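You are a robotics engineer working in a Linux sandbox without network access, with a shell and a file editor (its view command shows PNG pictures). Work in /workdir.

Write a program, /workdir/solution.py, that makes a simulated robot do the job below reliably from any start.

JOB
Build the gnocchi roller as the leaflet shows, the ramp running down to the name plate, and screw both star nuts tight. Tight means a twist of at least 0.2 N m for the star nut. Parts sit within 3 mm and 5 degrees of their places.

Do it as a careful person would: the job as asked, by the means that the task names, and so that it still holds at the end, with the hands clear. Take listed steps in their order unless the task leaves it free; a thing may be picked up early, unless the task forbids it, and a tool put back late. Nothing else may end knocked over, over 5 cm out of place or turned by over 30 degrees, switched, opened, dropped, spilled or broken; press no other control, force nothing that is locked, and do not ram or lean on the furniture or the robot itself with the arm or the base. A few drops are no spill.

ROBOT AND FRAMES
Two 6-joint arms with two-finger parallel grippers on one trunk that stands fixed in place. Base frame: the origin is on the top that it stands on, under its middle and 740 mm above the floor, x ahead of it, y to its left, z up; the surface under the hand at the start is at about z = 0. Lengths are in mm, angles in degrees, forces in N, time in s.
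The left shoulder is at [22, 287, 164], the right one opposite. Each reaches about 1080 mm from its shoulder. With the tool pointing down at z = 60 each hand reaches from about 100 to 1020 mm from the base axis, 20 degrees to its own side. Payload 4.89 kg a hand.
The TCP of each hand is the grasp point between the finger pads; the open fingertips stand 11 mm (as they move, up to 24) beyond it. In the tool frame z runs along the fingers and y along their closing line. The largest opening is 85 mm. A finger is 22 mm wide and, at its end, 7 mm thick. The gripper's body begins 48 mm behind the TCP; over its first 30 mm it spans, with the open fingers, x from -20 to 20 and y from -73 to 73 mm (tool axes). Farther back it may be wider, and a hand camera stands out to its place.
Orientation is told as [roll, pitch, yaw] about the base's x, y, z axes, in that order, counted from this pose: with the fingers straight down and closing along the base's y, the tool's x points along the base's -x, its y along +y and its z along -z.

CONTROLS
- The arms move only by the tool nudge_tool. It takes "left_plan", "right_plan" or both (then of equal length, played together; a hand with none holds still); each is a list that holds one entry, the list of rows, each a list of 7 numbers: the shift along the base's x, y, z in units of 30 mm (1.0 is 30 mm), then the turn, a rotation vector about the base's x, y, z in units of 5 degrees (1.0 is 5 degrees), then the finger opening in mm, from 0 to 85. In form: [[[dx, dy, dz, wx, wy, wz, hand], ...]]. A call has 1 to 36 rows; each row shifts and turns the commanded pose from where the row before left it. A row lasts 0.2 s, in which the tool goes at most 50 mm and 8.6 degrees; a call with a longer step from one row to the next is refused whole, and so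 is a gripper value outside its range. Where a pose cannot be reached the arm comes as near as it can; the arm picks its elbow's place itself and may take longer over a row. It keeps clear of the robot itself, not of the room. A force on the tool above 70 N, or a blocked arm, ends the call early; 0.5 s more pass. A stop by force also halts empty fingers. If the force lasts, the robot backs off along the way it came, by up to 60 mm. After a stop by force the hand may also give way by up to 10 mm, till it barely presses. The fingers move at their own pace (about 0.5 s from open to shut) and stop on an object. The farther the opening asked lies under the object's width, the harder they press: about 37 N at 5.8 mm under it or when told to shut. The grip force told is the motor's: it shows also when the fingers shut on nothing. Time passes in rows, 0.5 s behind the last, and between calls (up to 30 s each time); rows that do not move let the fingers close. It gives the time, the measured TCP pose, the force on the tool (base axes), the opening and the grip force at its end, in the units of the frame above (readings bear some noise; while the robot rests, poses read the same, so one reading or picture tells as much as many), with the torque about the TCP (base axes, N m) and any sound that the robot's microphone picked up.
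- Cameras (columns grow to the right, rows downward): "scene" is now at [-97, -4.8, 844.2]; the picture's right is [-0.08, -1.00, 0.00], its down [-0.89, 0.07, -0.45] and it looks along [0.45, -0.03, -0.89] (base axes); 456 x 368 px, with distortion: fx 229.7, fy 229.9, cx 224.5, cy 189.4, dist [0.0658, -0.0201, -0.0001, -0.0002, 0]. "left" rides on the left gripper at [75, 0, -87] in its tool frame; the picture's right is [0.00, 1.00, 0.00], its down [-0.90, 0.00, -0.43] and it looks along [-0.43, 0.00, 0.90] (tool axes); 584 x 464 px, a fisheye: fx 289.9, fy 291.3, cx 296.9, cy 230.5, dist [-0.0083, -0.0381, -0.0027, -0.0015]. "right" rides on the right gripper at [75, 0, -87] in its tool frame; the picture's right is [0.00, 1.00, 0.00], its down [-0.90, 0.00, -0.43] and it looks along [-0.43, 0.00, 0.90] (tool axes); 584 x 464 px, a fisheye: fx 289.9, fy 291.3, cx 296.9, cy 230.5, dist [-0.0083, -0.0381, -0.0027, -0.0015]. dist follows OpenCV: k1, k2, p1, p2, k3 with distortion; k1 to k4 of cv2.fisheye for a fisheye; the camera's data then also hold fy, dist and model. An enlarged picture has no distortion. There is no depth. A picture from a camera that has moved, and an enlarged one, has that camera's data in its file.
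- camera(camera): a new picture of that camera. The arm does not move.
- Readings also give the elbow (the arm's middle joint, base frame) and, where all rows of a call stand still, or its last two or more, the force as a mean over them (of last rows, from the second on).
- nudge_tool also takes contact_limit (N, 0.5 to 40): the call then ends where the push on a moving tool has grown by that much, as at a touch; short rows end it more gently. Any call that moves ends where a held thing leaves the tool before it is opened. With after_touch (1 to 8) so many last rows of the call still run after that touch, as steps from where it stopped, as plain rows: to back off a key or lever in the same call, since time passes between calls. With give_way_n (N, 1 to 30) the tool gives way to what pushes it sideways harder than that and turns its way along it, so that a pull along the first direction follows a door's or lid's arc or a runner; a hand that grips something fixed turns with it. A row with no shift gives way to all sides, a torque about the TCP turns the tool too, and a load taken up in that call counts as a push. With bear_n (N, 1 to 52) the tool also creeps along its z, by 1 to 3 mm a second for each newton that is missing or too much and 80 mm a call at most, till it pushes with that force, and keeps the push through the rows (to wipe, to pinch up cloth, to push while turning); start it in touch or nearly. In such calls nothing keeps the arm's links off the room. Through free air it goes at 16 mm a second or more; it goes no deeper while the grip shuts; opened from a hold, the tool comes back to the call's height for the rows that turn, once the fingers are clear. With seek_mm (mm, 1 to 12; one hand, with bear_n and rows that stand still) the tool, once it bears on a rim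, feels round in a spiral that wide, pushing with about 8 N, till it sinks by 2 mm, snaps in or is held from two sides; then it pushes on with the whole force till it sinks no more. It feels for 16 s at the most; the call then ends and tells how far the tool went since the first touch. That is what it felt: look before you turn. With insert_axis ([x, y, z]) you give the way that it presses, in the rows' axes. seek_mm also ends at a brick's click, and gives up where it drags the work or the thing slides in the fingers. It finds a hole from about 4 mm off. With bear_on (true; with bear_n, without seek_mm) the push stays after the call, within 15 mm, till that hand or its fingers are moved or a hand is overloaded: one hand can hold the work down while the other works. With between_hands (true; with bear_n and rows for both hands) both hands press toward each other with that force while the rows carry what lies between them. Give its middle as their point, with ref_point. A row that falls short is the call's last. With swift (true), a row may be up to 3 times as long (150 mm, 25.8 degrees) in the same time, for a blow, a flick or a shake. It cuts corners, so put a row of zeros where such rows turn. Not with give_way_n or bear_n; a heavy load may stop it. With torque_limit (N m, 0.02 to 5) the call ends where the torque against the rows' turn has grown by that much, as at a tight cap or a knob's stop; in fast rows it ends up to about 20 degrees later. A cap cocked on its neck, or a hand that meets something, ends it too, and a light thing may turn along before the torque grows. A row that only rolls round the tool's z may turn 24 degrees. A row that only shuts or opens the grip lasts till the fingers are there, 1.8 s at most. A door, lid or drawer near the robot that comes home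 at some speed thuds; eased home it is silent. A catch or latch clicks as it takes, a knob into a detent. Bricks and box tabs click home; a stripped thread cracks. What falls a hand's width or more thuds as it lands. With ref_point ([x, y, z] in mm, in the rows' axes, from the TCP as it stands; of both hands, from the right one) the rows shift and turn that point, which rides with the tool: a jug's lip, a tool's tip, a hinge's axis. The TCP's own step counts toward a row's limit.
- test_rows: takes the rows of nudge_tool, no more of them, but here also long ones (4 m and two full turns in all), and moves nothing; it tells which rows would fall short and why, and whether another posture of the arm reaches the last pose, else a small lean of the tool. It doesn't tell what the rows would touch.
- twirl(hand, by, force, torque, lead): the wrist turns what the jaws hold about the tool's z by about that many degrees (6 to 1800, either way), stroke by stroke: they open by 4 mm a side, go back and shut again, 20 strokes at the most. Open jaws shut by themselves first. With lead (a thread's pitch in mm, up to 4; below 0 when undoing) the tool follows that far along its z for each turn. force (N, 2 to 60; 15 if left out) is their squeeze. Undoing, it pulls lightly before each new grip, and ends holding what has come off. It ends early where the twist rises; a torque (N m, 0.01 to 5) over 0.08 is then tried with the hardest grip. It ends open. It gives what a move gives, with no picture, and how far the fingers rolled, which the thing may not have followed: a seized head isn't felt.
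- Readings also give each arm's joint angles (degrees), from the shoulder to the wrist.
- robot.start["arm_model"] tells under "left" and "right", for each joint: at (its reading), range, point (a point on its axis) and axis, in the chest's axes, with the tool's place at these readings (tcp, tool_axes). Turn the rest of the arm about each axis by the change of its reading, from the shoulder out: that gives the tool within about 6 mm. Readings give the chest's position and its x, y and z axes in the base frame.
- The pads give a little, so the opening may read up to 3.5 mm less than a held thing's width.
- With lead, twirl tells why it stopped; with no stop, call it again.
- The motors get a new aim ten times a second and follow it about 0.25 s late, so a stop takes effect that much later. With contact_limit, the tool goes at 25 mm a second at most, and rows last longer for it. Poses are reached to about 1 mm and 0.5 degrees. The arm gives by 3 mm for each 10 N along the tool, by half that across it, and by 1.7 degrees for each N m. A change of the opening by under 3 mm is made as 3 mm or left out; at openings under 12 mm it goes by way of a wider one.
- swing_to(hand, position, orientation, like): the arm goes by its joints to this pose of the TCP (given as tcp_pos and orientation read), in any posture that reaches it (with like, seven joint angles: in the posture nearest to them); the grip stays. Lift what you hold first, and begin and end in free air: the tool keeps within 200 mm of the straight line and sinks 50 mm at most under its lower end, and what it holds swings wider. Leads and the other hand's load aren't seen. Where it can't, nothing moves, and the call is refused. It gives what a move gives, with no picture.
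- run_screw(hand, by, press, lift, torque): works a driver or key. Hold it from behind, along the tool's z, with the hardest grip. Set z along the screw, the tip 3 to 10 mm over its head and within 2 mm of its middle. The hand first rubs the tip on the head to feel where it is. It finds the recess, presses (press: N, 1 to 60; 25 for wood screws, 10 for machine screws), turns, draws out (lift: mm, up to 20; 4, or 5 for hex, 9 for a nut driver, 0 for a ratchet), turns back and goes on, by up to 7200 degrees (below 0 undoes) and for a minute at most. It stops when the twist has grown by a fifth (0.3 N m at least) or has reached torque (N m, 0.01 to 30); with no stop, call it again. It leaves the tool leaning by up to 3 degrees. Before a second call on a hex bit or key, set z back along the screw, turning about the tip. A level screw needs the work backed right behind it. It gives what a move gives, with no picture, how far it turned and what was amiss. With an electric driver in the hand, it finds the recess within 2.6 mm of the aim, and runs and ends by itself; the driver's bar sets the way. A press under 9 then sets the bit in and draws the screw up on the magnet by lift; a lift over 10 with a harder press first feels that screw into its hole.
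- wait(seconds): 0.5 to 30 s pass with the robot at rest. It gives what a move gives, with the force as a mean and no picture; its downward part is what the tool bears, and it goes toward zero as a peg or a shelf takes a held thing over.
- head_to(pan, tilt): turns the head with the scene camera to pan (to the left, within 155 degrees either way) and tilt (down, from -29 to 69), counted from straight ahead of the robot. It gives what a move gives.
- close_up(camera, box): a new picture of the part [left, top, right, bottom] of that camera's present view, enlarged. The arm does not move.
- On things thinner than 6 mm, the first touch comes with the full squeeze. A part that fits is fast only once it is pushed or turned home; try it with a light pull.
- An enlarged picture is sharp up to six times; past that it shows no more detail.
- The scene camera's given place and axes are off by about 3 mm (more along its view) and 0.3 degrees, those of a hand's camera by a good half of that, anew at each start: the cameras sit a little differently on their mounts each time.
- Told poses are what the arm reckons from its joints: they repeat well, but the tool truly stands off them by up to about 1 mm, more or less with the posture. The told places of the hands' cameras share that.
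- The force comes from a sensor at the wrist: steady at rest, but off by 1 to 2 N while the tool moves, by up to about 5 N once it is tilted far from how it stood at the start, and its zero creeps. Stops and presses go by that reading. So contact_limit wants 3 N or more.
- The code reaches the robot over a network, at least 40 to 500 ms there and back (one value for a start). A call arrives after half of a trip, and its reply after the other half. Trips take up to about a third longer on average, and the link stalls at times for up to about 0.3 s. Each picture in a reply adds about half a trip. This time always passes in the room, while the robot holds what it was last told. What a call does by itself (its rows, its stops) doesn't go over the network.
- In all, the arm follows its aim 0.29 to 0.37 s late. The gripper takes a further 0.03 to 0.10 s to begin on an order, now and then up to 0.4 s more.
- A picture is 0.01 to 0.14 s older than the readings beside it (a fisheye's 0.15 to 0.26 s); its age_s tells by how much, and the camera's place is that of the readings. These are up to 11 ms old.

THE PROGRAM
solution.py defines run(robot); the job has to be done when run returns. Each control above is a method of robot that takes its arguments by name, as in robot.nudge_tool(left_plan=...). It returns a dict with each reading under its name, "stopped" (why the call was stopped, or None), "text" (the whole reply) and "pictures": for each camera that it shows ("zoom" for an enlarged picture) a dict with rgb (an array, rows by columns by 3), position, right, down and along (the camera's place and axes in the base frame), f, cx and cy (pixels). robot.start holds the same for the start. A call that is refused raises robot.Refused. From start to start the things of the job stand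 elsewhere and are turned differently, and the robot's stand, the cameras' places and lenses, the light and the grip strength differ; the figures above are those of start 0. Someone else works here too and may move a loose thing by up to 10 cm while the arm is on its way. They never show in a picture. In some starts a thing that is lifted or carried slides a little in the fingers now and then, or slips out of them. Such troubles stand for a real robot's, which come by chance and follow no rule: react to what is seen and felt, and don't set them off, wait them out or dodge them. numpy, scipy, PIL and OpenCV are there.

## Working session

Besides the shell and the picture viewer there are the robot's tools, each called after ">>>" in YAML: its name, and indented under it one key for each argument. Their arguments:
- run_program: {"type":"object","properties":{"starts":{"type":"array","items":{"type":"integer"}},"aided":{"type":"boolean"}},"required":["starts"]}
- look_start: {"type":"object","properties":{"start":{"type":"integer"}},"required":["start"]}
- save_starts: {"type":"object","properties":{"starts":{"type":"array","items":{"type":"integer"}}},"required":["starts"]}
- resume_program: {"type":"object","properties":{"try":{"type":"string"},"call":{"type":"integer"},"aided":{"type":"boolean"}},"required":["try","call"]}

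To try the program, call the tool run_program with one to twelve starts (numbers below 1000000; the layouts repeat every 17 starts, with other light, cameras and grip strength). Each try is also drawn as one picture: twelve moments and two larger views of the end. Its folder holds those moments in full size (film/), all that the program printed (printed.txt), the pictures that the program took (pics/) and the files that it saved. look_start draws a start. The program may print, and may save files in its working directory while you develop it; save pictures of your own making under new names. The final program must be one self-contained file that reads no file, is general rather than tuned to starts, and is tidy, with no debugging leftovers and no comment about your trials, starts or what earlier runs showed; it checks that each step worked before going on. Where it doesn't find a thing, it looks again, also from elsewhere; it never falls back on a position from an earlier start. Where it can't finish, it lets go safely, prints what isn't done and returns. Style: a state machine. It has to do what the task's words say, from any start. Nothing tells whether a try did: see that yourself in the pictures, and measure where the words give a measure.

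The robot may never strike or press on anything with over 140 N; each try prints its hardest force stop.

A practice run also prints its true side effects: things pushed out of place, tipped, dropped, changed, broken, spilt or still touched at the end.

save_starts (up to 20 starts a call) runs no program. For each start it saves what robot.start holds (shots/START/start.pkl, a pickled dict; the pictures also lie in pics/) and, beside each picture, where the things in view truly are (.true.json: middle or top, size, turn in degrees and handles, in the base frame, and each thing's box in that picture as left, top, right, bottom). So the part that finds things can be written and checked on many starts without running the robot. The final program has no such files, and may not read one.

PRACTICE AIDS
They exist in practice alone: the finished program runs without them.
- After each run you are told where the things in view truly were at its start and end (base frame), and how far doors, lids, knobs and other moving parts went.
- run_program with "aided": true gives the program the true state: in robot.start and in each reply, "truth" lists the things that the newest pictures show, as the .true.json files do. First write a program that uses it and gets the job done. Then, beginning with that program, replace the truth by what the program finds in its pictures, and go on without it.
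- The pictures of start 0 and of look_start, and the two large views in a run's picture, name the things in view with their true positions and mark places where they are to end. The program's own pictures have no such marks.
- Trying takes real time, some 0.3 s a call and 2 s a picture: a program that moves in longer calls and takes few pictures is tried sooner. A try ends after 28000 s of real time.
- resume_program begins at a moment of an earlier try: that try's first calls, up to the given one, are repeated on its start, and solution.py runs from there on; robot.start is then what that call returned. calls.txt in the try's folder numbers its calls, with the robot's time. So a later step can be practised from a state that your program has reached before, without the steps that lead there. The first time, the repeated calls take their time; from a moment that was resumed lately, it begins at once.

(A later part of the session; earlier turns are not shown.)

View /workdir/view/a.png

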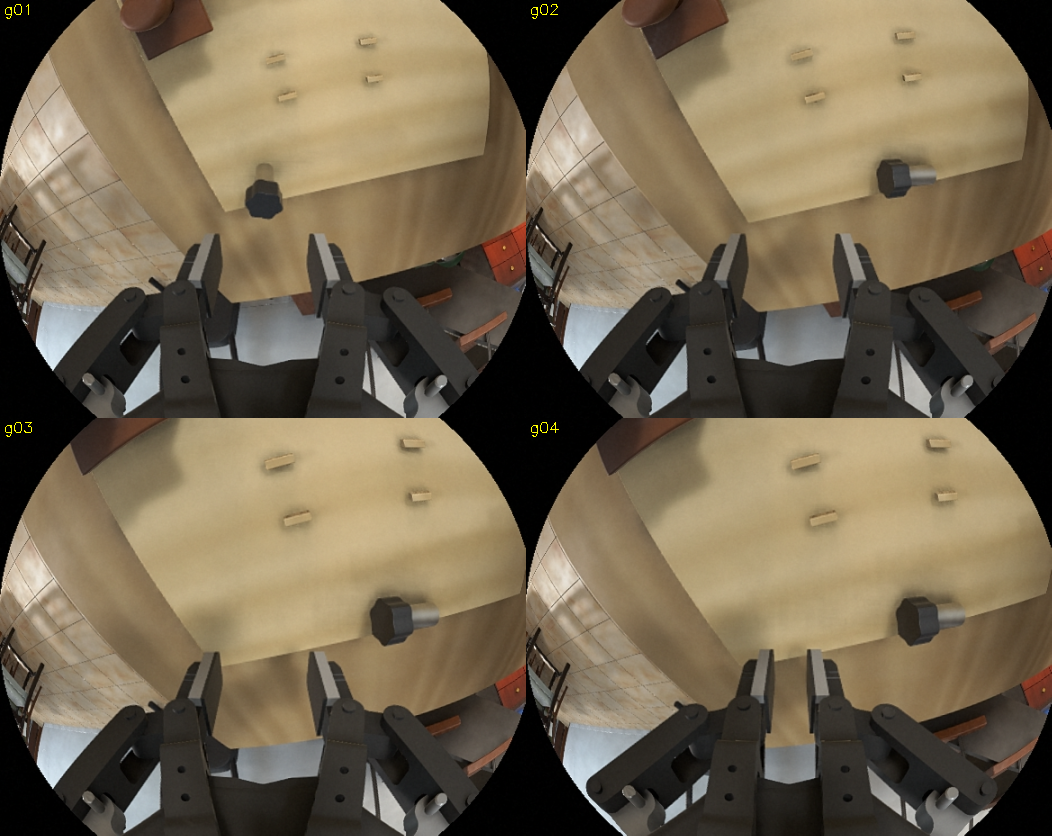

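```bash
cd /workdir && cat src/a_geom.py src/b_shapes.py
```

```text
"""Builds the gnocchi roller: ramp, side frames, rollers, hopper, star nuts and dough pusher.

Parts are found by matching solid models to the camera pictures. Each part is measured in the
fingers and against the base before it is set in. A state machine takes the leaflet's steps.
Lengths are in mm, angles in degrees, forces in N; poses are 4 x 4 matrices in the base frame.
"""
import collections
import copy
import enum
import functools
import heapq
import itertools
import re
from dataclasses import dataclass

import cv2
import numpy as np
from scipy.ndimage import maximum_filter1d
from scipy.spatial import ConvexHull, cKDTree
from scipy.spatial.transform import Rotation


# ---------------------------------------------------------------- poses

X, Y, UP = np.eye(3)


def shift(x=0.0, y=0.0, z=0.0):
    pose = np.eye(4)
    pose[:3, 3] = x, y, z
    return pose


def turn(vector):
    pose = np.eye(4)
    pose[:3, :3] = Rotation.from_rotvec(vector, degrees=True).as_matrix()
    return pose


def rot_x(angle):
    return turn([angle, 0, 0])


def rot_y(angle):
    return turn([0, angle, 0])


def rot_z(angle):
    return turn([0, 0, angle])


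def inv(pose):
    out = np.eye(4)
    out[:3, :3] = pose[:3, :3].T
    out[:3, 3] = -pose[:3, :3].T @ pose[:3, 3]
    return out


def apply(pose, points):
    return np.asarray(points, float) @ pose[:3, :3].T + pose[:3, 3]


def unit(vectors):
    vectors = np.asarray(vectors, float)
    return vectors / (np.linalg.norm(vectors, axis=-1, keepdims=True) + 1e-12)


def rotvec(pose):
    return Rotation.from_matrix(pose[:3, :3]).as_rotvec(degrees=True)


def twist(six):
    """The small motion with shift six[:3] and rotation vector six[3:]."""
    return shift(*six[:3]) @ turn(six[3:])


def untwist(pose):
    return np.r_[pose[:3, 3], rotvec(pose)]


def heading(vector):
    return float(np.degrees(np.arctan2(vector[1], vector[0])))


def angle_between(a, b):
    return float(np.degrees(np.arccos(np.clip(unit(a) @ unit(b), -1, 1))))


def aligning(a, b):
    """The shortest turn that takes direction a to direction b."""
    return turn(unit(np.cross(a, b)) * angle_between(a, b))


def lifted(pose, height):
    return shift(z=height) @ pose


def backed(pose, distance):
    """A tool pose, drawn back along the fingers."""
    return pose @ shift(z=-distance)


def between(a, b):
    """The distance and the angle from one pose to another."""
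    return np.linalg.norm(a[:3, 3] - b[:3, 3]), np.linalg.norm(rotvec(inv(a) @ b))


def levelled(pose):
    """The pose of something that stands flat on the table."""
    return shift(*pose[:2, 3]) @ rot_z(heading(pose[:2, 0]))


# ---------------------------------------------------------------- solid models

def circle(radius, count=24):
    angles = np.arange(count) * 2 * np.pi / count
    return radius * np.c_[np.cos(angles), np.sin(angles)]


def rectangle(x, y):
    return np.array([[-x, -y], [x, -y], [x, y], [-x, y]], float)


def lattice(half_x, half_y, step):
    """Points (x, y, 0) that cover a rectangle round the origin, row by row."""
    xs, ys = (np.arange(-(half // step), half // step + 1) * step for half in (half_x, half_y))
    return np.stack(np.meshgrid(xs, ys, [0.0], indexing="ij"), -1).reshape(-1, 3)


def level(outline, z):
    return np.c_[outline, np.full(len(outline), float(z))]


Solid = collections.namedtuple("Solid", "normals offsets middle radius corners")


class Hulls:
    """A set of convex solids, for lines of sight and for clearances."""

    def __init__(self, solids=()):
        self.solids = list(solids)

    def add(self, corners):
        planes = ConvexHull(corners).equations
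        planes = planes[np.unique(planes.round(4), axis=0, return_index=True)[1]]
        middle = (corners.min(0) + corners.max(0)) / 2
        radius = np.linalg.norm(corners - middle, axis=1).max()
        self.solids.append(Solid(planes[:, :3], planes[:, 3], middle, radius, corners))

    def moved(self, pose):
        out = Hulls()
        for normals, offsets, middle, radius, corners in self.solids:
            normals = normals @ pose[:3, :3].T
            out.solids.append(Solid(normals, offsets - normals @ pose[:3, 3], apply(pose, middle), radius,
                                    apply(pose, corners)))
        return out

    def __add__(self, other):
        return Hulls(self.solids + other.solids)

    def hides(self, points, eye, margin=-0.2):
        """Which points are hidden from the eye."""
        hidden = np.zeros(len(points), bool)
        sight = eye - points
        length = np.einsum("ij,ij->i", sight, sight)
        for normals, offsets, middle, radius, _ in self.solids:
            share = np.clip(np.einsum("ij,ij->i", middle - points, sight) / length, 0, 1)
            miss = np.linalg.norm(points + share[:, None] * sight - middle, axis=1)
            near = np.flatnonzero((miss < radius + abs(margin)) & ~hidden)
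            if len(near):
                height = points[near] @ normals.T + offsets - margin
                slope = sight[near] @ normals.T
                slope[np.abs(slope) < 1e-9] = 1e-9
                cross = -height / slope
                enter = np.where(slope < 0, cross, 0).max(1).clip(0)
                leave = np.where(slope > 0, cross, 1).min(1).clip(None, 1)
                hidden[near] = enter < leave
        return hidden

    def distance(self, points, reach=30.0):
        """Each point's distance to the nearest solid, up to reach and never overrated; below 0 inside."""
        gap = np.full(len(points), reach)
        x, y, z = np.ascontiguousarray(points.T)
        low, high = points.min(0) - reach, points.max(0) + reach
        for solid in self.solids:
            a, b = solid.corners.min(0), solid.corners.max(0)
            if np.all(a < high) and np.all(b > low):
                a, b = a - reach, b + reach
                near = np.flatnonzero((z < b[2]) & (z > a[2]) & (x < b[0]) & (x > a[0]) & (y < b[1]) & (y > a[1]))
                if len(near):
                    gap[near] = np.minimum(gap[near], (points[near] @ solid.normals.T + solid.offsets).max(1))
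        return gap


class Shape:
    """A rigid thing: its edges for matching, its skin for colours, its hulls for clearances."""

    def __init__(self):
        self.hulls = Hulls()
        self.lines = []
        self.faces = []
        self.emphasis = 1.0    # how much the edges that are added next count in a match

    def line(self, a, b, sides=None):
        """An edge; with the two faces' normals it shows only where it is the outline."""
        self.lines.append(np.r_[a, b, np.zeros(6) if sides is None else np.r_[sides[0], sides[1]], self.emphasis])

    def loop(self, corners):
        for a, b in zip(corners, np.roll(corners, -1, 0)):
            self.line(a, b)

    def loft(self, low, high, colour, place=np.eye(4), smooth=False, rims=(True, True), solid=True):
        """The body between two anticlockwise outlines."""
        low, high = apply(place, low), apply(place, high)
        next_low, next_high = np.roll(low, -1, 0), np.roll(high, -1, 0)
        normals = unit(np.cross(next_low - low + next_high - high, high - low + next_high - next_low))
        for i in range(len(low)):
            self.line(low[i], high[i], (normals[i - 1], normals[i]) if smooth else None)
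        for outline, shown in zip((low, high), rims):
            if shown:
                self.loop(outline)
        if solid:
            self.hulls.add(np.r_[low, high])
            for i in range(len(low)):
                self.faces.append((low[i], next_low[i], next_high[i], high[i], colour))
            for outline in (low[::-1], high):
                middle = outline.mean(0)
                self.faces += [(a, b, middle, middle, colour) for a, b in zip(outline, np.roll(outline, -1, 0))]

    def prism(self, outline, z0, z1, colour, place=np.eye(4), **options):
        self.loft(level(outline, z0), level(outline, z1), colour, place, **options)

    def core(self, outline, z0, z1, colour, place=np.eye(4)):
        """A convex piece of a body whose edges are drawn apart."""
        count = len(self.lines)
        self.prism(outline, z0, z1, colour, place)
        del self.lines[count:]

    def cone(self, r0, r1, z0, z1, colour, place=np.eye(4), rims=(True, True)):
        self.loft(level(circle(r0), z0), level(circle(r1), z1), colour, place, smooth=True, rims=rims)

    def lathe(self, profile, colour):
        """A round, convex body from its (radius, z) pairs; only its outline shows."""
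        for (r0, z0), (r1, z1) in zip(profile, profile[1:]):
            self.cone(r0, r1, z0, z1, colour, rims=(False, False))
        slopes = [(0, -1)] + [(z1 - z0, r0 - r1) for (r0, z0), (r1, z1) in zip(profile, profile[1:])] + [(0, 1)]
        for (radius, z), below, above in zip(profile, slopes, slopes[1:]):
            ring = level(circle(radius), z)
            for a, b in zip(ring, np.roll(ring, -1, 0)):
                outward = unit((a + b) * [1, 1, 0])
                self.line(a, b, [unit(out * outward + up * UP) for out, up in (below, above)])

    def bore(self, radius, x, y, z):
        self.loop(level(circle(radius, 16) + [x, y], z))

    def finish(self, spacing=1.6, skin_spacing=4.0):
        lines = np.array(self.lines)
        lengths = np.linalg.norm(lines[:, 3:6] - lines[:, :3], axis=1) * lines[:, 12]
        counts = np.maximum(1, np.round(lengths / spacing)).astype(int)
        shares = np.concatenate([(np.arange(n) + 0.5) / n for n in counts])
        picked = np.repeat(lines, counts, axis=0)
        self.edge_points = picked[:, :3] + shares[:, None] * (picked[:, 3:6] - picked[:, :3])
        self.edge_ways = unit(picked[:, 3:6] - picked[:, :3])
        self.edge_sides = picked[:, 6:12].reshape(-1, 2, 3)
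        self.edge_lengths = np.repeat(lengths / counts, counts)
        quads = np.array([face[:4] for face in self.faces])
        areas = np.cross(quads[:, 2] - quads[:, 0], quads[:, 3] - quads[:, 1]) / 2
        total = np.cumsum(np.linalg.norm(areas, axis=1))
        count = int(total[-1] / skin_spacing ** 2)
        which = np.searchsorted(total, (np.arange(count) + 0.5) * total[-1] / count)
        u, v = (np.arange(count) * 0.7549 % 1)[:, None], (np.arange(count) * 0.5698 % 1)[:, None]
        a, b, c, d = quads[which].transpose(1, 0, 2)
        v = np.where(np.all(c == d, axis=1, keepdims=True), 1 - np.sqrt(v), v)
        points = (a + u * (b - a)) * (1 - v) + (d + u * (c - d)) * v
        normals = unit(areas[which])
        outside = self.hulls.distance(points + 0.3 * normals) > 0
        self.skin_points, self.skin_normals = points[outside], normals[outside]
        self.skin_colours = np.array([face[4] for face in self.faces])[which][outside]
        self.points = np.r_[self.skin_points, self.edge_points[~self.edge_sides.any(axis=(1, 2))]]
        self.corners = quads.reshape(-1, 3)
        self.corners = self.corners[ConvexHull(self.corners).vertices]
        self.middle = (self.corners.min(0) + self.corners.max(0)) / 2
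        self.radius = np.linalg.norm(self.corners - self.middle, axis=1).max()
        return self

    def carrying(self, other, place):
        """This shape with another on it, of whose edges every third point counts."""
        both, few, spin = copy.copy(self), slice(None, None, 3), place[:3, :3].T
        both.hulls = self.hulls + other.hulls.moved(place)
        for name, more in dict(
                points=apply(place, other.points), edge_points=apply(place, other.edge_points[few]),
                edge_ways=other.edge_ways[few] @ spin, edge_sides=other.edge_sides[few] @ spin,
                edge_lengths=other.edge_lengths[few], skin_points=apply(place, other.skin_points),
                skin_normals=other.skin_normals @ spin, skin_colours=other.skin_colours).items():
            setattr(both, name, np.concatenate([getattr(self, name), more]))
        return both

    def edges_seen(self, eye):
        """Indices of the edge points that show from an eye given in the shape's own frame."""
        facing = np.einsum("ijk,ik->ij", self.edge_sides, eye - self.edge_points)
        shown = np.flatnonzero(facing[:, 0] * facing[:, 1] <= 0)
        return shown[~self.hulls.hides(self.edge_points[shown], eye)]

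    def skin_seen(self, eye):
        shown = np.flatnonzero(np.einsum("ij,ij->i", self.skin_normals, unit(eye - self.skin_points)) > 0.25)
        return shown[~self.hulls.hides(self.skin_points[shown], eye)]


# ---------------------------------------------------------------- the things of the job

ALONG_X = rot_y(90)
SIDEWAYS = np.array([[0, 0, 1, 0], [1, 0, 0, 0], [0, 1, 0, 0], [0, 0, 0, 1.0]])
BOARD_TOP, BASE_TOP, ROD_TOP = 16.0, 20.0, 121.0
ROD_X, ROD_Y, SLOT_Y = 49.0, 15.0, 18.5


def base_shape():
    """The name plate is on the side toward -y."""
    shape = Shape()
    shape.prism(rectangle(80, 75), 0, BASE_TOP, "teal")
    for y in (5, -45):
        shape.bore(4.75, 0, y, BASE_TOP)
    rods = [shift(side * ROD_X, ROD_Y) for side in (-1, 1)]
    for place in rods:
        shape.cone(3, 3, BASE_TOP, 106, "steel", place, rims=(False, True))
        shape.cone(3, 3, 106, ROD_TOP - 1, "steel", place, rims=(False, False))
        shape.cone(3, 2, ROD_TOP - 1, ROD_TOP, "steel", place, rims=(False, True))
    shape.emphasis = 0.2
    for place, x in itertools.product(rods, (-11, 11)):
        shape.prism(rectangle(2, 34) + [x, 0], BASE_TOP, BASE_TOP + 3, "teal", place, rims=(False, True))
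    return shape.finish()


def ramp_shape():
    """The low end is toward -y; the pegs hang under z = 0."""
    shape = Shape()
    shape.prism(np.array([(-55, 0), (55, 0), (55, 36), (39, 36), (-55, 8.0)]), -27, 27, "wood", SIDEWAYS)
    for y in (-25, 25):
        shape.cone(4, 4, -12, 0, "steel", shift(y=y), rims=(True, False))
    return shape.finish()


def frame_shape():
    shape = Shape()
    near, far = SLOT_Y - 5.6, SLOT_Y + 5.6
    half = [(45, 0), (38, 85), (far + 2.3, 85), (far, 81), (far, 60), (near, 60), (near, 81), (near - 2.3, 85)]
    outline = np.array(half + [(-y, z) for y, z in half[::-1]], float)
    shape.prism(outline, -8, 8, "cream", SIDEWAYS, solid=False)
    shape.core(np.array([(-45, 0), (45, 0), (40, 60), (-40, 60.0)]), -8, 8, "cream", SIDEWAYS)
    shape.core(np.r_[[(-near, 59), (near, 59)], outline[6:10]], -8, 8, "cream", SIDEWAYS)
    for place in (SIDEWAYS, rot_z(180) @ SIDEWAYS):
        shape.core(np.r_[[(far, 59), (40, 59)], outline[1:4]], -8, 8, "cream", place)
    shape.bore(3.75, 0, 0, 85)
    return shape.finish()


def roller_shape(crank):
    """The axle runs along x; a crank sits at its +x end and hangs toward -z."""
    shape = Shape()
    shape.cone(17.8, 17.8, -39, 39, "wood", ALONG_X)
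    for place, end in ((ALONG_X, 88 if crank else 81), (rot_z(180) @ ALONG_X, 81)):
        shape.cone(5, 5, 39, 60.6, "steel", place, rims=(False, False))
        shape.cone(8.9, 8.9, 60.6, end, "steel", place)
    if crank:
        shape.prism(rectangle(6, 29) + [0, -22.6], 88, 93, "steel", SIDEWAYS)
        place = shift(z=-45.2) @ ALONG_X
        shape.cone(6, 8, 94, 99, "red", place, rims=(False, False))
        shape.cone(8, 8, 99, 128, "red", place, rims=(False, False))
        shape.cone(8, 5.5, 128, 132, "red", place, rims=(False, True))
    return shape.finish()


def hopper_shape():
    shape = Shape()
    for low, high, outer in ((0, 5, rectangle(63.9, 27.9)), (5, 34, rectangle(25.4, 18.4))):
        inner = rectangle(22, 15)
        shape.prism(outer, low, high, "teal", solid=False)
        for i in range(4):
            shape.core(np.array([outer[i - 1], outer[i], inner[i], inner[i - 1]]), low, high, "teal")
    for z in (0, 34):
        shape.loop(level(rectangle(22, 15), z))
    for x, z in itertools.product((-ROD_X, ROD_X), (0, 5)):
        shape.bore(4.5, x, 0, z)
    return shape.finish()


def nut_shape():
    shape = Shape()
    shape.cone(7.5, 7.5, 0, 28, "steel", rims=(True, False))
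    ring = circle(1, 36)
    star = ring * (12.48 + 0.98 * np.cos(6 * np.arctan2(ring[:, 1], ring[:, 0])))[:, None]
    shape.prism(star, 28, 42, "black", smooth=True, solid=False)
    shape.core(circle(11.6), 28, 42, "black")
    return shape.finish(spacing=1.0, skin_spacing=2.5)


def pusher_shape():
    shape = Shape()
    shape.loft(level(rectangle(19.5, 12), 0), level(rectangle(21, 14), 3.2), "brown")
    shape.prism(rectangle(21, 14), 3.2, 29, "brown", rims=(False, False))
    shape.prism(rectangle(27, 19.8), 29, 33.8, "brown")
    shape.cone(7.6, 7.6, 33.8, 40.6, "brown", rims=(True, False))
    shape.lathe([(7.6, 40.6), (12.2, 47), (11.7, 57.1), (9.2, 60.5)], "brown")
    return shape.finish(skin_spacing=3.0)


def board_shape(pegs=()):
    shape = Shape()
    shape.prism(rectangle(110, 135), 0, BOARD_TOP, "board")
    for x, y in pegs:
        shape.core(circle(3, 8) + [x, y], BOARD_TOP, 38, "board")
    return shape.finish(spacing=4.0, skin_spacing=10.0)


def leaflet_shape():
    """A card that leans toward +y on a foot with two struts."""
    shape = Shape()
    shape.prism(np.array([(-97, 3), (-93, 1), (59, 262), (55, 265.0)]), -210, 210, "paper", SIDEWAYS)
    shape.prism(rectangle(210, 95) + [0, 3], 0, 4, "paper", rims=(False, True))
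    for x in (-126, 126):
        shape.core(np.array([(-88, 4), (88, 4), (20, 190.0)]), x - 2, x + 2, "paper", SIDEWAYS)
    return shape.finish(spacing=6.0, skin_spacing=12.0)


def mast_shape():
    shape = Shape()
    shape.cone(52, 52, 0, 20, "black")
    shape.prism(rectangle(45, 26) + [22, 0], 20, 200, "black")
    shape.loft(level(circle(24, 12), 150), level(circle(24, 12) - [140, 0], 760), "black", smooth=True)
    return shape.finish(spacing=15.0, skin_spacing=15.0)
```

```bash
cd /workdir && cat src/c_arm.py src/d_view.py
```

```text
# ---------------------------------------------------------------- the robot's own shape

HANDS = ("left", "right")
DOWNWARD = rot_y(180)
WIDEST = 85.0
CAMERA_PLACE = np.array([75.0, 0.0, -87.0])
CAMERA_TILT = 25.5
BALL = unit([way for way in itertools.product((-1, 0, 1), repeat=3) if any(way)])


def knuckle(gap):
    """Angle of a finger's inner link, and y and z of its far joint in the tool frame."""
    y = gap / 2 + 7.2
    angle = np.arcsin((y - 12.7) / 57.15)
    return angle, y, 57.15 * np.cos(angle) - 76.5


def fingertip(gap):
    """How far the fingertips stand beyond the TCP."""
    return knuckle(gap)[2] + 43.9


def link_outline(a, b, radius):
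    points = np.r_[circle(radius, 8) + a, circle(radius, 8) + b]
    return points[ConvexHull(points).vertices]


@functools.cache
def gripper_shape(gap):
    """The gripper in the tool frame, at an opening in whole mm."""
    shape = Shape()
    angle, y, z = knuckle(gap)
    swing = np.radians(34.8) - angle
    upper, lower = (30.6 + 31.5 * np.cos(swing), -83 + 31.5 * np.sin(swing)), (y + 16.5, z - 6)
    for place in (SIDEWAYS, rot_z(180) @ SIDEWAYS):
        shape.prism(rectangle(3.5, 18.75) + [gap / 2 + 3.5, z + 25.15], -11, 11, "black", place)
        shape.prism(rectangle(3, 18.5) + [gap / 2 + 10, z + 19], -8.5, 8.5, "black", place)
        for a, b, half in (((y, z), lower, 15), ((12.7, -76.5), (y, z), 19.5), (upper, lower, 15),
                           ((30.6, -83), upper, 7)):
            shape.prism(link_outline(a, b, 6.6), -half, half, "black", place)
    shape.prism(np.array([(-37, -103), (37, -103), (41, -78), (17, -55), (-17, -55), (-41, -78.0)]),
                -19, 19, "black", SIDEWAYS)
    shape.prism(circle(38, 12), -160, -95, "black")
    shape.prism(rectangle(13, 16) + [-43, 0], -120, -82, "black")
    shape.in_view = Hulls(shape.hulls.solids)
    shape.prism(rectangle(19, 17), -60, -48, "black")
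    shape.prism(rectangle(13, 13), -26, 0, "black", shift(*CAMERA_PLACE) @ rot_y(-CAMERA_TILT))
    shape.prism(rectangle(22, 6) + [-32, 0], -18, -6, "black", shift(*CAMERA_PLACE) @ rot_y(-CAMERA_TILT))
    shape.finish(spacing=5.0, skin_spacing=7.0)
    return shape


def straight(start, end, step, step_angle, long_way=False):
    """Tool poses along a straight move, both ends included."""
    swing = rotvec(aligning(start[:3, 2], end[:3, 2]))
    spin = rotvec(inv(turn(swing) @ start) @ end)[2]
    spin -= 360 * np.sign(spin) * long_way
    count = int(max(np.linalg.norm(end[:3, 3] - start[:3, 3]) / step,
                    np.hypot(np.linalg.norm(swing), spin) / step_angle)) + 1
    shares = np.linspace(0, 1, count + 1)[:, None]
    poses = np.tile(np.eye(4), (count + 1, 1, 1))
    poses[:, :3, :3] = (Rotation.from_rotvec(shares * swing, degrees=True).as_matrix() @ start[:3, :3]
                        @ Rotation.from_rotvec(shares * UP * spin, degrees=True).as_matrix())
    poses[:, :3, 3] = start[:3, 3] + shares * (end[:3, 3] - start[:3, 3])
    return poses


class Arm:
    """Where an arm's links lie for a pose of its tool, in the posture that the arm starts in."""

    wrist, hand = 100.0, 242.0

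    def __init__(self, model, chest):
        points = np.array(model["point"]) + chest
        across = np.array(model["axis"][1])
        self.root = points[0]
        self.upper, self.fore = (np.linalg.norm(np.cross(points[b] - points[a], across)) for a, b in ((1, 3), (3, 4)))
        self.offset = (points[6] - points[0]) @ across
        self.ranges = np.array(model["range"])

    def posture(self, poses):
        """For each tool pose: the leeway to the arm's limits (1 is ample, 0 none), the wrist's roll, and the
        links as (from, to, radius)."""
        along = poses[:, :3, 2]
        centre = poses[:, :3, 3] - self.hand * along
        out = centre - self.root
        flat = np.hypot(out[:, 0], out[:, 1])
        bearing = np.arctan2(out[:, 1], out[:, 0]) - np.arcsin(np.clip(self.offset / flat, -1, 1))
        ahead = np.c_[np.cos(bearing), np.sin(bearing), 0 * bearing]
        across = np.cross(UP, ahead)
        stub = unit(np.cross(along, across))
        wrist = centre - self.wrist * stub
        x, z = np.einsum("ij,ij->i", wrist - self.root, ahead), wrist[:, 2] - self.root[2]
        span = np.hypot(x, z)
        bend = np.arccos(np.clip((span ** 2 - self.upper ** 2 - self.fore ** 2) / (2 * self.upper * self.fore), -1, 1))
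        lean = np.arctan2(x, z) - np.arctan2(self.fore * np.sin(bend), self.upper + self.fore * np.cos(bend))
        pitch = np.degrees(lean + bend - np.arctan2(-stub[:, 2], np.einsum("ij,ij->i", stub, ahead)))
        roll = np.degrees(np.arctan2(np.einsum("ij,ij->i", poses[:, :3, 0], np.cross(along, stub)),
                                     -np.einsum("ij,ij->i", poses[:, :3, 0], stub)))
        leeway = np.minimum((flat - abs(self.offset)) / 40, (1 - np.abs(np.einsum("ij,ij->i", along, across))) / 0.07)
        lean_angle, bend_angle = np.degrees([lean, bend])
        for joint, angle, spare in ((1, lean_angle, 20), (3, bend_angle, 12), (4, pitch, 10), (6, roll, 12)):
            low, high = self.ranges[joint]
            leeway = np.minimum(leeway, np.minimum(angle - low, high - angle) / spare)
        side = np.sign(self.offset) * across
        root = np.tile(self.root, (len(poses), 1))
        elbow = root + self.upper * (np.sin(lean)[:, None] * ahead + np.cos(lean)[:, None] * UP)
        links = [(root + 38 * side, root + 158 * side, 60), (root + 138 * side, elbow + 138 * side, 50),
                 (elbow + 27 * side, elbow + 147 * side, 56), (elbow + 7 * side, wrist - 127 * side, 40),
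                 (wrist - 147 * side, wrist, 42), (wrist - 10 * stub, centre, 42),
                 (centre - 20 * along, centre + 70 * along, 42)]
        return leeway, roll, links

    def balls(self, poses):
        """Leeway, roll, and the links as rows of balls: centres (pose, ball, 3) and radii."""
        leeway, roll, links = self.posture(poses)
        centres, radii = [], []
        for a, b, radius in links:
            count = int(np.linalg.norm(b[0] - a[0]) / 25) + 2
            centres.append(a[:, None] + np.linspace(0, 1, count)[:, None] * (b - a)[:, None])
            radii += [radius] * count
        return leeway, roll, np.concatenate(centres, 1), np.array(radii, float)

    def sweep(self, start, end, step, step_angle):
        """Tool poses along a straight move, rolling the way round that the wrist allows."""
        poses = straight(start, end, step, step_angle)
        if np.abs(np.diff(self.posture(poses)[1])).max() > 180:
            return straight(start, end, step, step_angle, long_way=True)
        return poses


# ---------------------------------------------------------------- pictures

# Mean and spread of each paint's tint (against the table's) and brightness, as View.tint gives them.
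PAINTS = {
    "table": ((0.0, 0.0, -0.35), (0.025, 0.04, 0.45)),
    "board": ((-0.045, -0.005, -0.1), (0.025, 0.04, 0.4)),
    "cream": ((-0.11, -0.12, 0.0), (0.04, 0.07, 0.45)),
    "paper": ((-0.19, -0.29, -0.05), (0.035, 0.05, 0.4)),
    "wood": ((0.16, 0.17, -0.5), (0.05, 0.09, 0.5)),
    "brown": ((0.22, -0.01, -1.05), (0.08, 0.11, 0.4)),
    "teal": ((-0.7, -0.26, -0.8), (0.17, 0.07, 0.6)),
    "black": ((-0.17, -0.27, -1.25), (0.07, 0.12, 0.42)),
    "red": ((0.8, -0.12, -0.8), (0.2, 0.1, 0.4)),
}
EDGE_BINS = 8
TABLE_MIDDLE, TABLE_REACH = np.array([380.0, 0.0, 0.0]), 620.0


def camera_pose(picture):
    pose = shift(*picture["position"])
    pose[:3, :3] = Rotation.from_matrix(np.c_[picture["right"], picture["down"], picture["along"]]).as_matrix()
    return pose


class Camera:
    """A camera's lens, how it truly sits against its told place, and the tint that the table has in it."""

    def __init__(self, robot, name):
        self.robot, self.name = robot, name
        self.lens = robot.start["pictures"][name]
        self.correction = np.eye(4)
        self.table_tint = np.array([0.18, 0.33])

    def pixels(self, pose, points):
        """Where points lie in the plain, distorted picture taken from a pose."""
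        local, k = apply(inv(pose), points), self.lens["dist"]
        flat = np.hypot(local[:, 0], local[:, 1]) + 1e-9
        if self.lens["model"] == "fisheye":
            off_axis = np.arctan2(flat, local[:, 2])
        else:
            off_axis = np.minimum(flat / np.maximum(local[:, 2], 1), 1.6)
        radius = off_axis * (1 + k[0] * off_axis ** 2 + k[1] * off_axis ** 4)
        return local[:, :2] * (radius / flat * self.lens["f"])[:, None] + [self.lens["cx"], self.lens["cy"]]

    def zoom(self, boxes):
        limits = np.tile(self.lens["rgb"].shape[1::-1], 2)
        boxes = np.clip(np.round(boxes), 0, limits).astype(int).tolist()
        return View([self.robot.close_up(camera=self.name, box=box)["pictures"]["zoom"] for box in boxes], self)

    def balance(self, view, things):
        """Takes the commonest tint between the things for the table's."""
        points = TABLE_MIDDLE + lattice(250, 350, 8)
        points = points[view.shows(points) & ~things.hides(points, view.eye, 12.0)]
        if len(points) > 100:
            tints = view.pick(view.tint, view.project(points))[:, :2]
            self.table_tint = np.median(tints, axis=0)
            for width in (3, 2, 1, 1, 1):
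                weights = np.exp(-np.square((tints - self.table_tint) / [0.04, 0.06] / width).sum(1))
                self.table_tint = np.average(tints, axis=0, weights=weights + 1e-9)


class View:
    """Enlarged pictures from one place of a camera, joined, with the robot's own body masked out."""

    def __init__(self, pictures, camera):
        self.camera, self.told = camera, camera_pose(pictures[0])
        self.correct(camera.correction)
        self.focal = max(picture["f"] for picture in pictures)
        spans = np.array([[(np.array(corner) - [p["cx"], p["cy"]]) / p["f"] * self.focal
                           for corner in ((0, 0), p["rgb"].shape[1::-1])] for p in pictures])
        self.centre = -spans[:, 0].min(0)
        self.size = np.round(spans[:, 1].max(0) + self.centre).astype(int)
        self.rgb = np.zeros((self.size[1], self.size[0], 3), np.uint8)
        self.open = np.zeros(self.rgb.shape[:2], np.uint8)
        for picture, span in zip(pictures, spans):
            scale = self.focal / picture["f"]
            warp = np.c_[scale * np.eye(2), span[0] + self.centre]
            piece = cv2.warpAffine(picture["rgb"], warp, self.size, borderMode=cv2.BORDER_REPLICATE)
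            covered = cv2.warpAffine(np.ones(picture["rgb"].shape[:2], np.uint8), warp, self.size) > 0
            shared = covered & (self.open > 0)
            if shared.sum() > 500:
                piece = cv2.convertScaleAbs(piece, alpha=self.rgb[shared].mean() / piece[shared].mean())
            self.rgb[covered], self.open[covered] = piece[covered], 1
        self.open = cv2.erode(self.open, np.ones((7, 7)), borderValue=0)
        self.tone = cv2.GaussianBlur(np.sqrt(self.rgb.astype(np.float32) + 4), (0, 0), 0.9)
        self.changed = None
        self.edge_cache = {}

    def correct(self, correction):
        self.pose = self.told @ correction
        self.eye = self.pose[:3, 3]

    def local(self, points):
        return (points - self.eye) @ self.pose[:3, :3]

    def project(self, points):
        local = self.local(points)
        return local[..., :2] / np.maximum(local[..., 2:], 1) * self.focal + self.centre

    def pick(self, image, pixels):
        """The image's values at these pixels, those of its border where they lie outside."""
        column = (pixels[..., 0] + 0.5).astype(np.int32).clip(0, self.size[0] - 1)
        row = (pixels[..., 1] + 0.5).astype(np.int32).clip(0, self.size[1] - 1)
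        return image[row, column]

    def shows(self, points):
        return self.pick(self.open, self.project(points)) > 0

    def mask(self, corner_sets, margin):
        """Masks out convex bodies, each given by its corners."""
        for corners in corner_sets:
            depth = self.local(corners)[:, 2]
            if depth.min() > 5:
                outline = cv2.convexHull(self.project(corners).clip(-2e4, 2e4).astype(np.int32))
                cv2.fillConvexPoly(self.open, outline, 0)
                cv2.polylines(self.open, [outline], True, 0, int(2 * margin * self.focal / depth.mean()) + 3)

    def without(self, corner_sets, margin):
        """This view with more bodies masked out."""
        other = copy.copy(self)
        other.open, other.paints = self.open.copy(), self.paints
        other.mask(corner_sets, margin)
        return other

    def compare(self, tone, shown):
        """Marks where this view differs from an earlier one from the same place, or where that showed nothing."""
        ratios = cv2.GaussianBlur(2 * np.log(self.tone / tone), (0, 0), 1.2)
        ratios -= np.median(ratios[self.open > 0], axis=0)
        brightness = ratios.mean(2, keepdims=True)
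        self.changed = (np.linalg.norm(ratios - brightness, axis=2) > 0.05) | (np.abs(brightness[..., 0]) > 0.15)
        self.changed |= shown == 0

    def is_new(self, points):
        """Which points may show something that has not been there before."""
        return np.ones(len(points), bool) if self.changed is None else self.pick(self.changed, self.project(points))

    def tint(self):
        """Red against green and green against blue, as logarithms, and the brightness likewise."""
        light = 2 * np.log(cv2.GaussianBlur(self.tone, (0, 0), 0.8))
        brightness = light.mean(2)
        brightness -= np.percentile(brightness[self.open > 0], 80) if self.open.any() else 0
        return np.dstack([light[..., 0] - light[..., 1], light[..., 1] - light[..., 2], brightness])

    def paints(self):
        """For each paint, how likely each pixel shows it. Where red is at its limit, the paint may be redder."""
        tint = self.tint - np.float32([*self.camera.table_tint, 0])
        paints, clipped = {}, (self.rgb[..., 0] > 250) & (self.rgb[..., 1] < 190)
        for name, (mean, spread) in PAINTS.items():
            misfit = (tint - np.float32(mean)) / np.float32(spread)
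            misfit[clipped, 0] = misfit[clipped, 0].clip(0)
            misfit = np.square(misfit) @ np.float32([1 / 6] * 3)
            paints[name] = ((1 + misfit) ** -4.5 / np.prod(spread)).astype(np.float16)
        total = sum(paints.values(), np.full(tint.shape[:2], 0.3, np.float32))
        for odds in paints.values():
            odds /= total
        paints["cream"] = paints["cream"] + paints["paper"] * (self.rgb[..., :2].min(2) > 225)
        return paints

    def edge_maps(self, spread):
        """For each direction, how clear an edge lies within so many pixels of each pixel."""
        if not self.edge_cache:
            dx, dy = (cv2.Sobel(self.tone, cv2.CV_32F, *order, scale=1 / 8) for order in ((1, 0), (0, 1)))
            a, b = (dx * dx - dy * dy).sum(2), 2 * (dx * dy).sum(2)
            strength = np.sqrt(np.hypot(a, b))
            clear = np.clip((strength - 0.04 - 2 * np.median(strength)) / 0.25, 0, 1)
            self.edge_cache[0] = np.array([np.uint8(255 * clear * np.clip(
                (a * np.cos(angle) + b * np.sin(angle)) / (strength ** 2 + 1e-9) * 4 - 2.4, 0, 1))
                for angle in np.float32(np.arange(EDGE_BINS) * 2 * np.pi / EDGE_BINS)])
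        if spread not in self.edge_cache:
            for stale in list(self.edge_cache)[1:-1]:
                del self.edge_cache[stale]
            size = (2 * spread + 1,) * 2
            self.edge_cache[spread] = np.array([cv2.blur(cv2.dilate(layer, np.ones(size)), size)
                                                for layer in self.edge_cache[0]])
        return self.edge_cache[spread]


# ---------------------------------------------------------------- fitting a model to a picture

@dataclass
class Sighting:
    """A fitted pose: what share of the model is in view, and what shares of the edges and of the colours
    in view the picture bears out."""
    pose: np.ndarray
    seen: float
    edges: float
    colour: float

    @property
    def match(self):
        return 0.7 * self.edges + 0.3 * self.colour

    @property
    def merit(self):
        return self.match * min(1.0, 0.6 + self.seen)

    def or_better(self, rivals):
        """This sighting, or a rival that is clearly better without hiding more of the thing."""
        better = [rival for rival in rivals if rival.merit > self.merit + 0.03 and rival.seen > self.seen - 0.08]
        return max(better, key=merit, default=self)


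def merit(sighting):
    return sighting.merit


def unhidden(points, view, others):
    return view.shows(points) & ~others.hides(points + 1.5 * unit(view.eye - points), view.eye, 0.3)


def edges_in_view(shape, pose, view, others):
    shown = shape.edges_seen(apply(inv(pose), view.eye))
    return shown[unhidden(apply(pose, shape.edge_points[shown]), view, others)]


def match_edges(shape, shown, pose, view, reach):
    """For model edge points: the way across the edge, how far the picture's edge lies that way (within
    reach), how clear it is, the length that each point stands for, and the size of a pixel there."""
    points = apply(pose, shape.edge_points[shown])
    sight = points - view.eye
    across = np.cross(unit(sight), shape.edge_ways[shown] @ pose[:3, :3].T)
    lengths = shape.edge_lengths[shown] * np.linalg.norm(across, axis=1)
    across = unit(across)
    pixels = view.project(points)
    tangents = unit(view.project(points + 0.1 * np.cross(across, unit(sight))) - pixels)
    normals = np.c_[-tangents[:, 1], tangents[:, 0]]
    gain = np.einsum("ij,ij->i", view.project(points + 0.1 * across) - pixels, normals) / 0.1
    normals *= np.sign(gain)[:, None]
    pixel = 1 / np.maximum(np.abs(gain), 1e-3)
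    span = max(reach / np.median(pixel), 2.0)
    steps = np.arange(-np.ceil(span) - 1, np.ceil(span) + 1.5)
    grid = (pixels[:, None] + steps[:, None] * normals[:, None]).astype(np.float32)
    profile = sum(cv2.remap(view.tone, grid + np.float32(k * tangents[:, None]), None, cv2.INTER_LINEAR,
                            borderMode=cv2.BORDER_REPLICATE) for k in (-3, -1.5, 0, 1.5, 3)) / 5
    slope = np.linalg.norm(np.diff(profile, axis=1), axis=2)
    steps = steps[:-1] + 0.5
    peaks = (slope[:, 1:-1] >= slope[:, :-2]) & (slope[:, 1:-1] > slope[:, 2:])
    merit = peaks * np.sqrt(np.clip(slope[:, 1:-1] - 0.06, 0, 0.6)) * np.exp(-(steps[1:-1] / span) ** 2)
    best, rows = merit.argmax(1) + 1, np.arange(len(points))
    before, peak, after = slope[rows, best - 1], slope[rows, best], slope[rows, best + 1]
    offsets = steps[best] + 0.5 * (before - after) / np.minimum(before - 2 * peak + after, -1e-6)
    clear = (merit.max(1) > 0) * np.clip((peak - 0.08) / 0.2, 0, 1)
    return points, across, np.clip(offsets, -span - 1, span + 1) * pixel, clear, lengths, pixel


def edge_equations(shape, shown, pose, view, reach, frame):
    """Normal equations for a small motion of the shape, taken in the given frame."""
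    points, across, offsets, clear, lengths, pixel = match_edges(shape, shown, pose, view, reach)
    ways = across @ frame[:3, :3]
    rows = np.c_[ways, np.radians(np.cross(apply(inv(frame), points), ways))]
    spread = 0.3 * reach + 0.3 * pixel
    weights = clear * lengths / 4 / (spread ** 2 + pixel ** 2 / 4) / (1 + (offsets / spread) ** 2) ** 1.5
    return rows.T @ (rows * weights[:, None]), rows.T @ (weights * offsets)


def fit(shape, pose, view, others, slack, axes=np.eye(4), reaches=(5, 3, 2, 1.2, 0.8, 0.6)):
    """Moves a pose till the shape's edges lie on those in the picture. Slack tells how unsure the pose is,
    as shifts along and turns about the given axes, through the shape's middle."""
    frame = shift(*apply(pose, shape.middle) - axes[:3, 3]) @ axes
    stiffness = 1 / np.square(slack)
    start, moved, shown, shown_at = pose, np.zeros(6), None, None
    for reach in np.repeat(reaches, 2):
        if shown is None or np.abs(moved - shown_at).max() > 2:
            shown, shown_at = edges_in_view(shape, pose, view, others), moved
        if len(shown) < 8:
            break
        matrix, vector = edge_equations(shape, shown, pose, view, reach, frame @ shift(*moved[:3]))
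        step = np.linalg.solve(matrix + np.diag(stiffness), vector - stiffness * moved)
        moved = untwist(shift(*moved[:3] + step[:3]) @ turn(step[3:]) @ turn(moved[3:]))
        pose = frame @ twist(moved) @ inv(frame) @ start
    return judge(shape, pose, view, others)


def calibrate(sightings, shape, pose, others, camera_slack, slack):
    """Finds how a camera truly sits, together with the pose of a thing, from pairs of a view and the
    pose that the thing seems to have in it."""
    stiffness, moved = 20 / np.square(np.r_[camera_slack, slack]), np.zeros(12)
    for _ in range(3):
        matrix, vector = np.diag(stiffness), -stiffness * moved
        for view, seeming in sightings:
            shown = edges_in_view(shape, seeming, view, others)
            weights, pulls = edge_equations(shape, shown, seeming, view, 0.8, view.pose)
            link = inv(view.told @ twist(moved[:6])) @ pose @ twist(moved[6:])
            carried = np.array([untwist(link @ twist(axis / 100) @ inv(link)) * 100 for axis in np.eye(6)])
            chain, error = np.c_[-np.eye(6), carried.T], untwist(inv(view.pose) @ seeming @ inv(link))
            matrix, vector = matrix + chain.T @ weights @ chain, vector + chain.T @ (pulls + weights @ error)
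        moved = moved + np.linalg.solve(matrix, vector)
    return twist(moved[:6]), pose @ twist(moved[6:])


def judge(shape, pose, view, others):
    """How well the picture bears out a pose. Edges of all directions count alike, so that one long line in the
    picture does not pass for a thing."""
    eye = apply(inv(pose), view.eye)
    facing = shape.edges_seen(eye)
    shown = facing[unhidden(apply(pose, shape.edge_points[facing]), view, others)]
    if len(shown) < 8:
        return Sighting(pose, 0.0, 0.0, 0.0)
    points, across, offsets, clear, lengths, pixel = match_edges(shape, shown, pose, view, 0.8)
    ways = unit(view.project(points + across) - view.project(points))
    borne_out, all_edges = ((ways.T * weights) @ ways + 0.02 * weights.sum() * np.eye(2) for weights in (
        lengths * clear * np.exp(-(offsets / (0.45 + 0.7 * pixel)) ** 2), lengths + 1e-6))
    edges = np.sqrt(np.linalg.det(borne_out) / np.linalg.det(all_edges))
    skin = shape.skin_seen(eye)
    skin = skin[(shape.skin_colours[skin] != "steel") & unhidden(apply(pose, shape.skin_points[skin]), view, others)]
    colours = paint_at(view, shape.skin_colours[skin], view.project(apply(pose, shape.skin_points[skin])))
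    return Sighting(pose, len(shown) / len(facing), edges, colours.mean() if len(skin) else 0.0)


def paint_at(view, colours, pixels):
    """How well these pixels (..., point, 2) show the colours that the points should have."""
    values = np.zeros(pixels.shape[:-1], np.float32)
    for colour in set(colours):
        values[..., colours == colour] = view.pick(view.paints[colour], pixels[..., colours == colour, :])
    return values


def some(indices, count):
    return indices[(np.arange(min(count, len(indices))) * 0.6180339 % 1 * len(indices)).astype(int)]


def rate_shifts(shape, pose, shifts, view, others, step):
    """A rough merit for each shift of a pose; step is the distance between neighbouring shifts."""
    middle = shift(*np.median(shifts, axis=0)) @ pose
    eye = apply(inv(middle), view.eye)
    edges = some(edges_in_view(shape, middle, view, others), 90)
    skin = shape.skin_seen(eye)
    skin = some(skin[shape.skin_colours[skin] != "steel"], 60)
    skin = skin[unhidden(apply(middle, shape.skin_points[skin]), view, others)]
    if len(edges) < 12 or len(skin) < 6:
        return np.zeros(len(shifts))
    points = apply(middle, shape.edge_points[edges])
    ways = view.project(points + shape.edge_ways[edges] @ pose[:3, :3].T) - view.project(points)
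    bins = np.round((np.arctan2(ways[:, 1], ways[:, 0]) / np.pi + 0.5) * EDGE_BINS).astype(int) % EDGE_BINS
    maps = view.edge_maps(int(np.clip(0.5 * step * view.focal / np.linalg.norm(eye - shape.middle), 1, 8)))
    pixels = view.project(apply(pose, shape.edge_points[edges]) + shifts[:, None]).round().astype(np.int32)
    clear = maps[bins, pixels[..., 1].clip(0, view.size[1] - 1), pixels[..., 0].clip(0, view.size[0] - 1)]
    pixels = view.project(apply(pose, shape.skin_points[skin]) + shifts[:, None])
    colours = paint_at(view, shape.skin_colours[skin], pixels)
    return 0.6 / 255 * np.average(clear, axis=1, weights=np.hypot(*ways.T)) + 0.4 * colours.mean(1)
```

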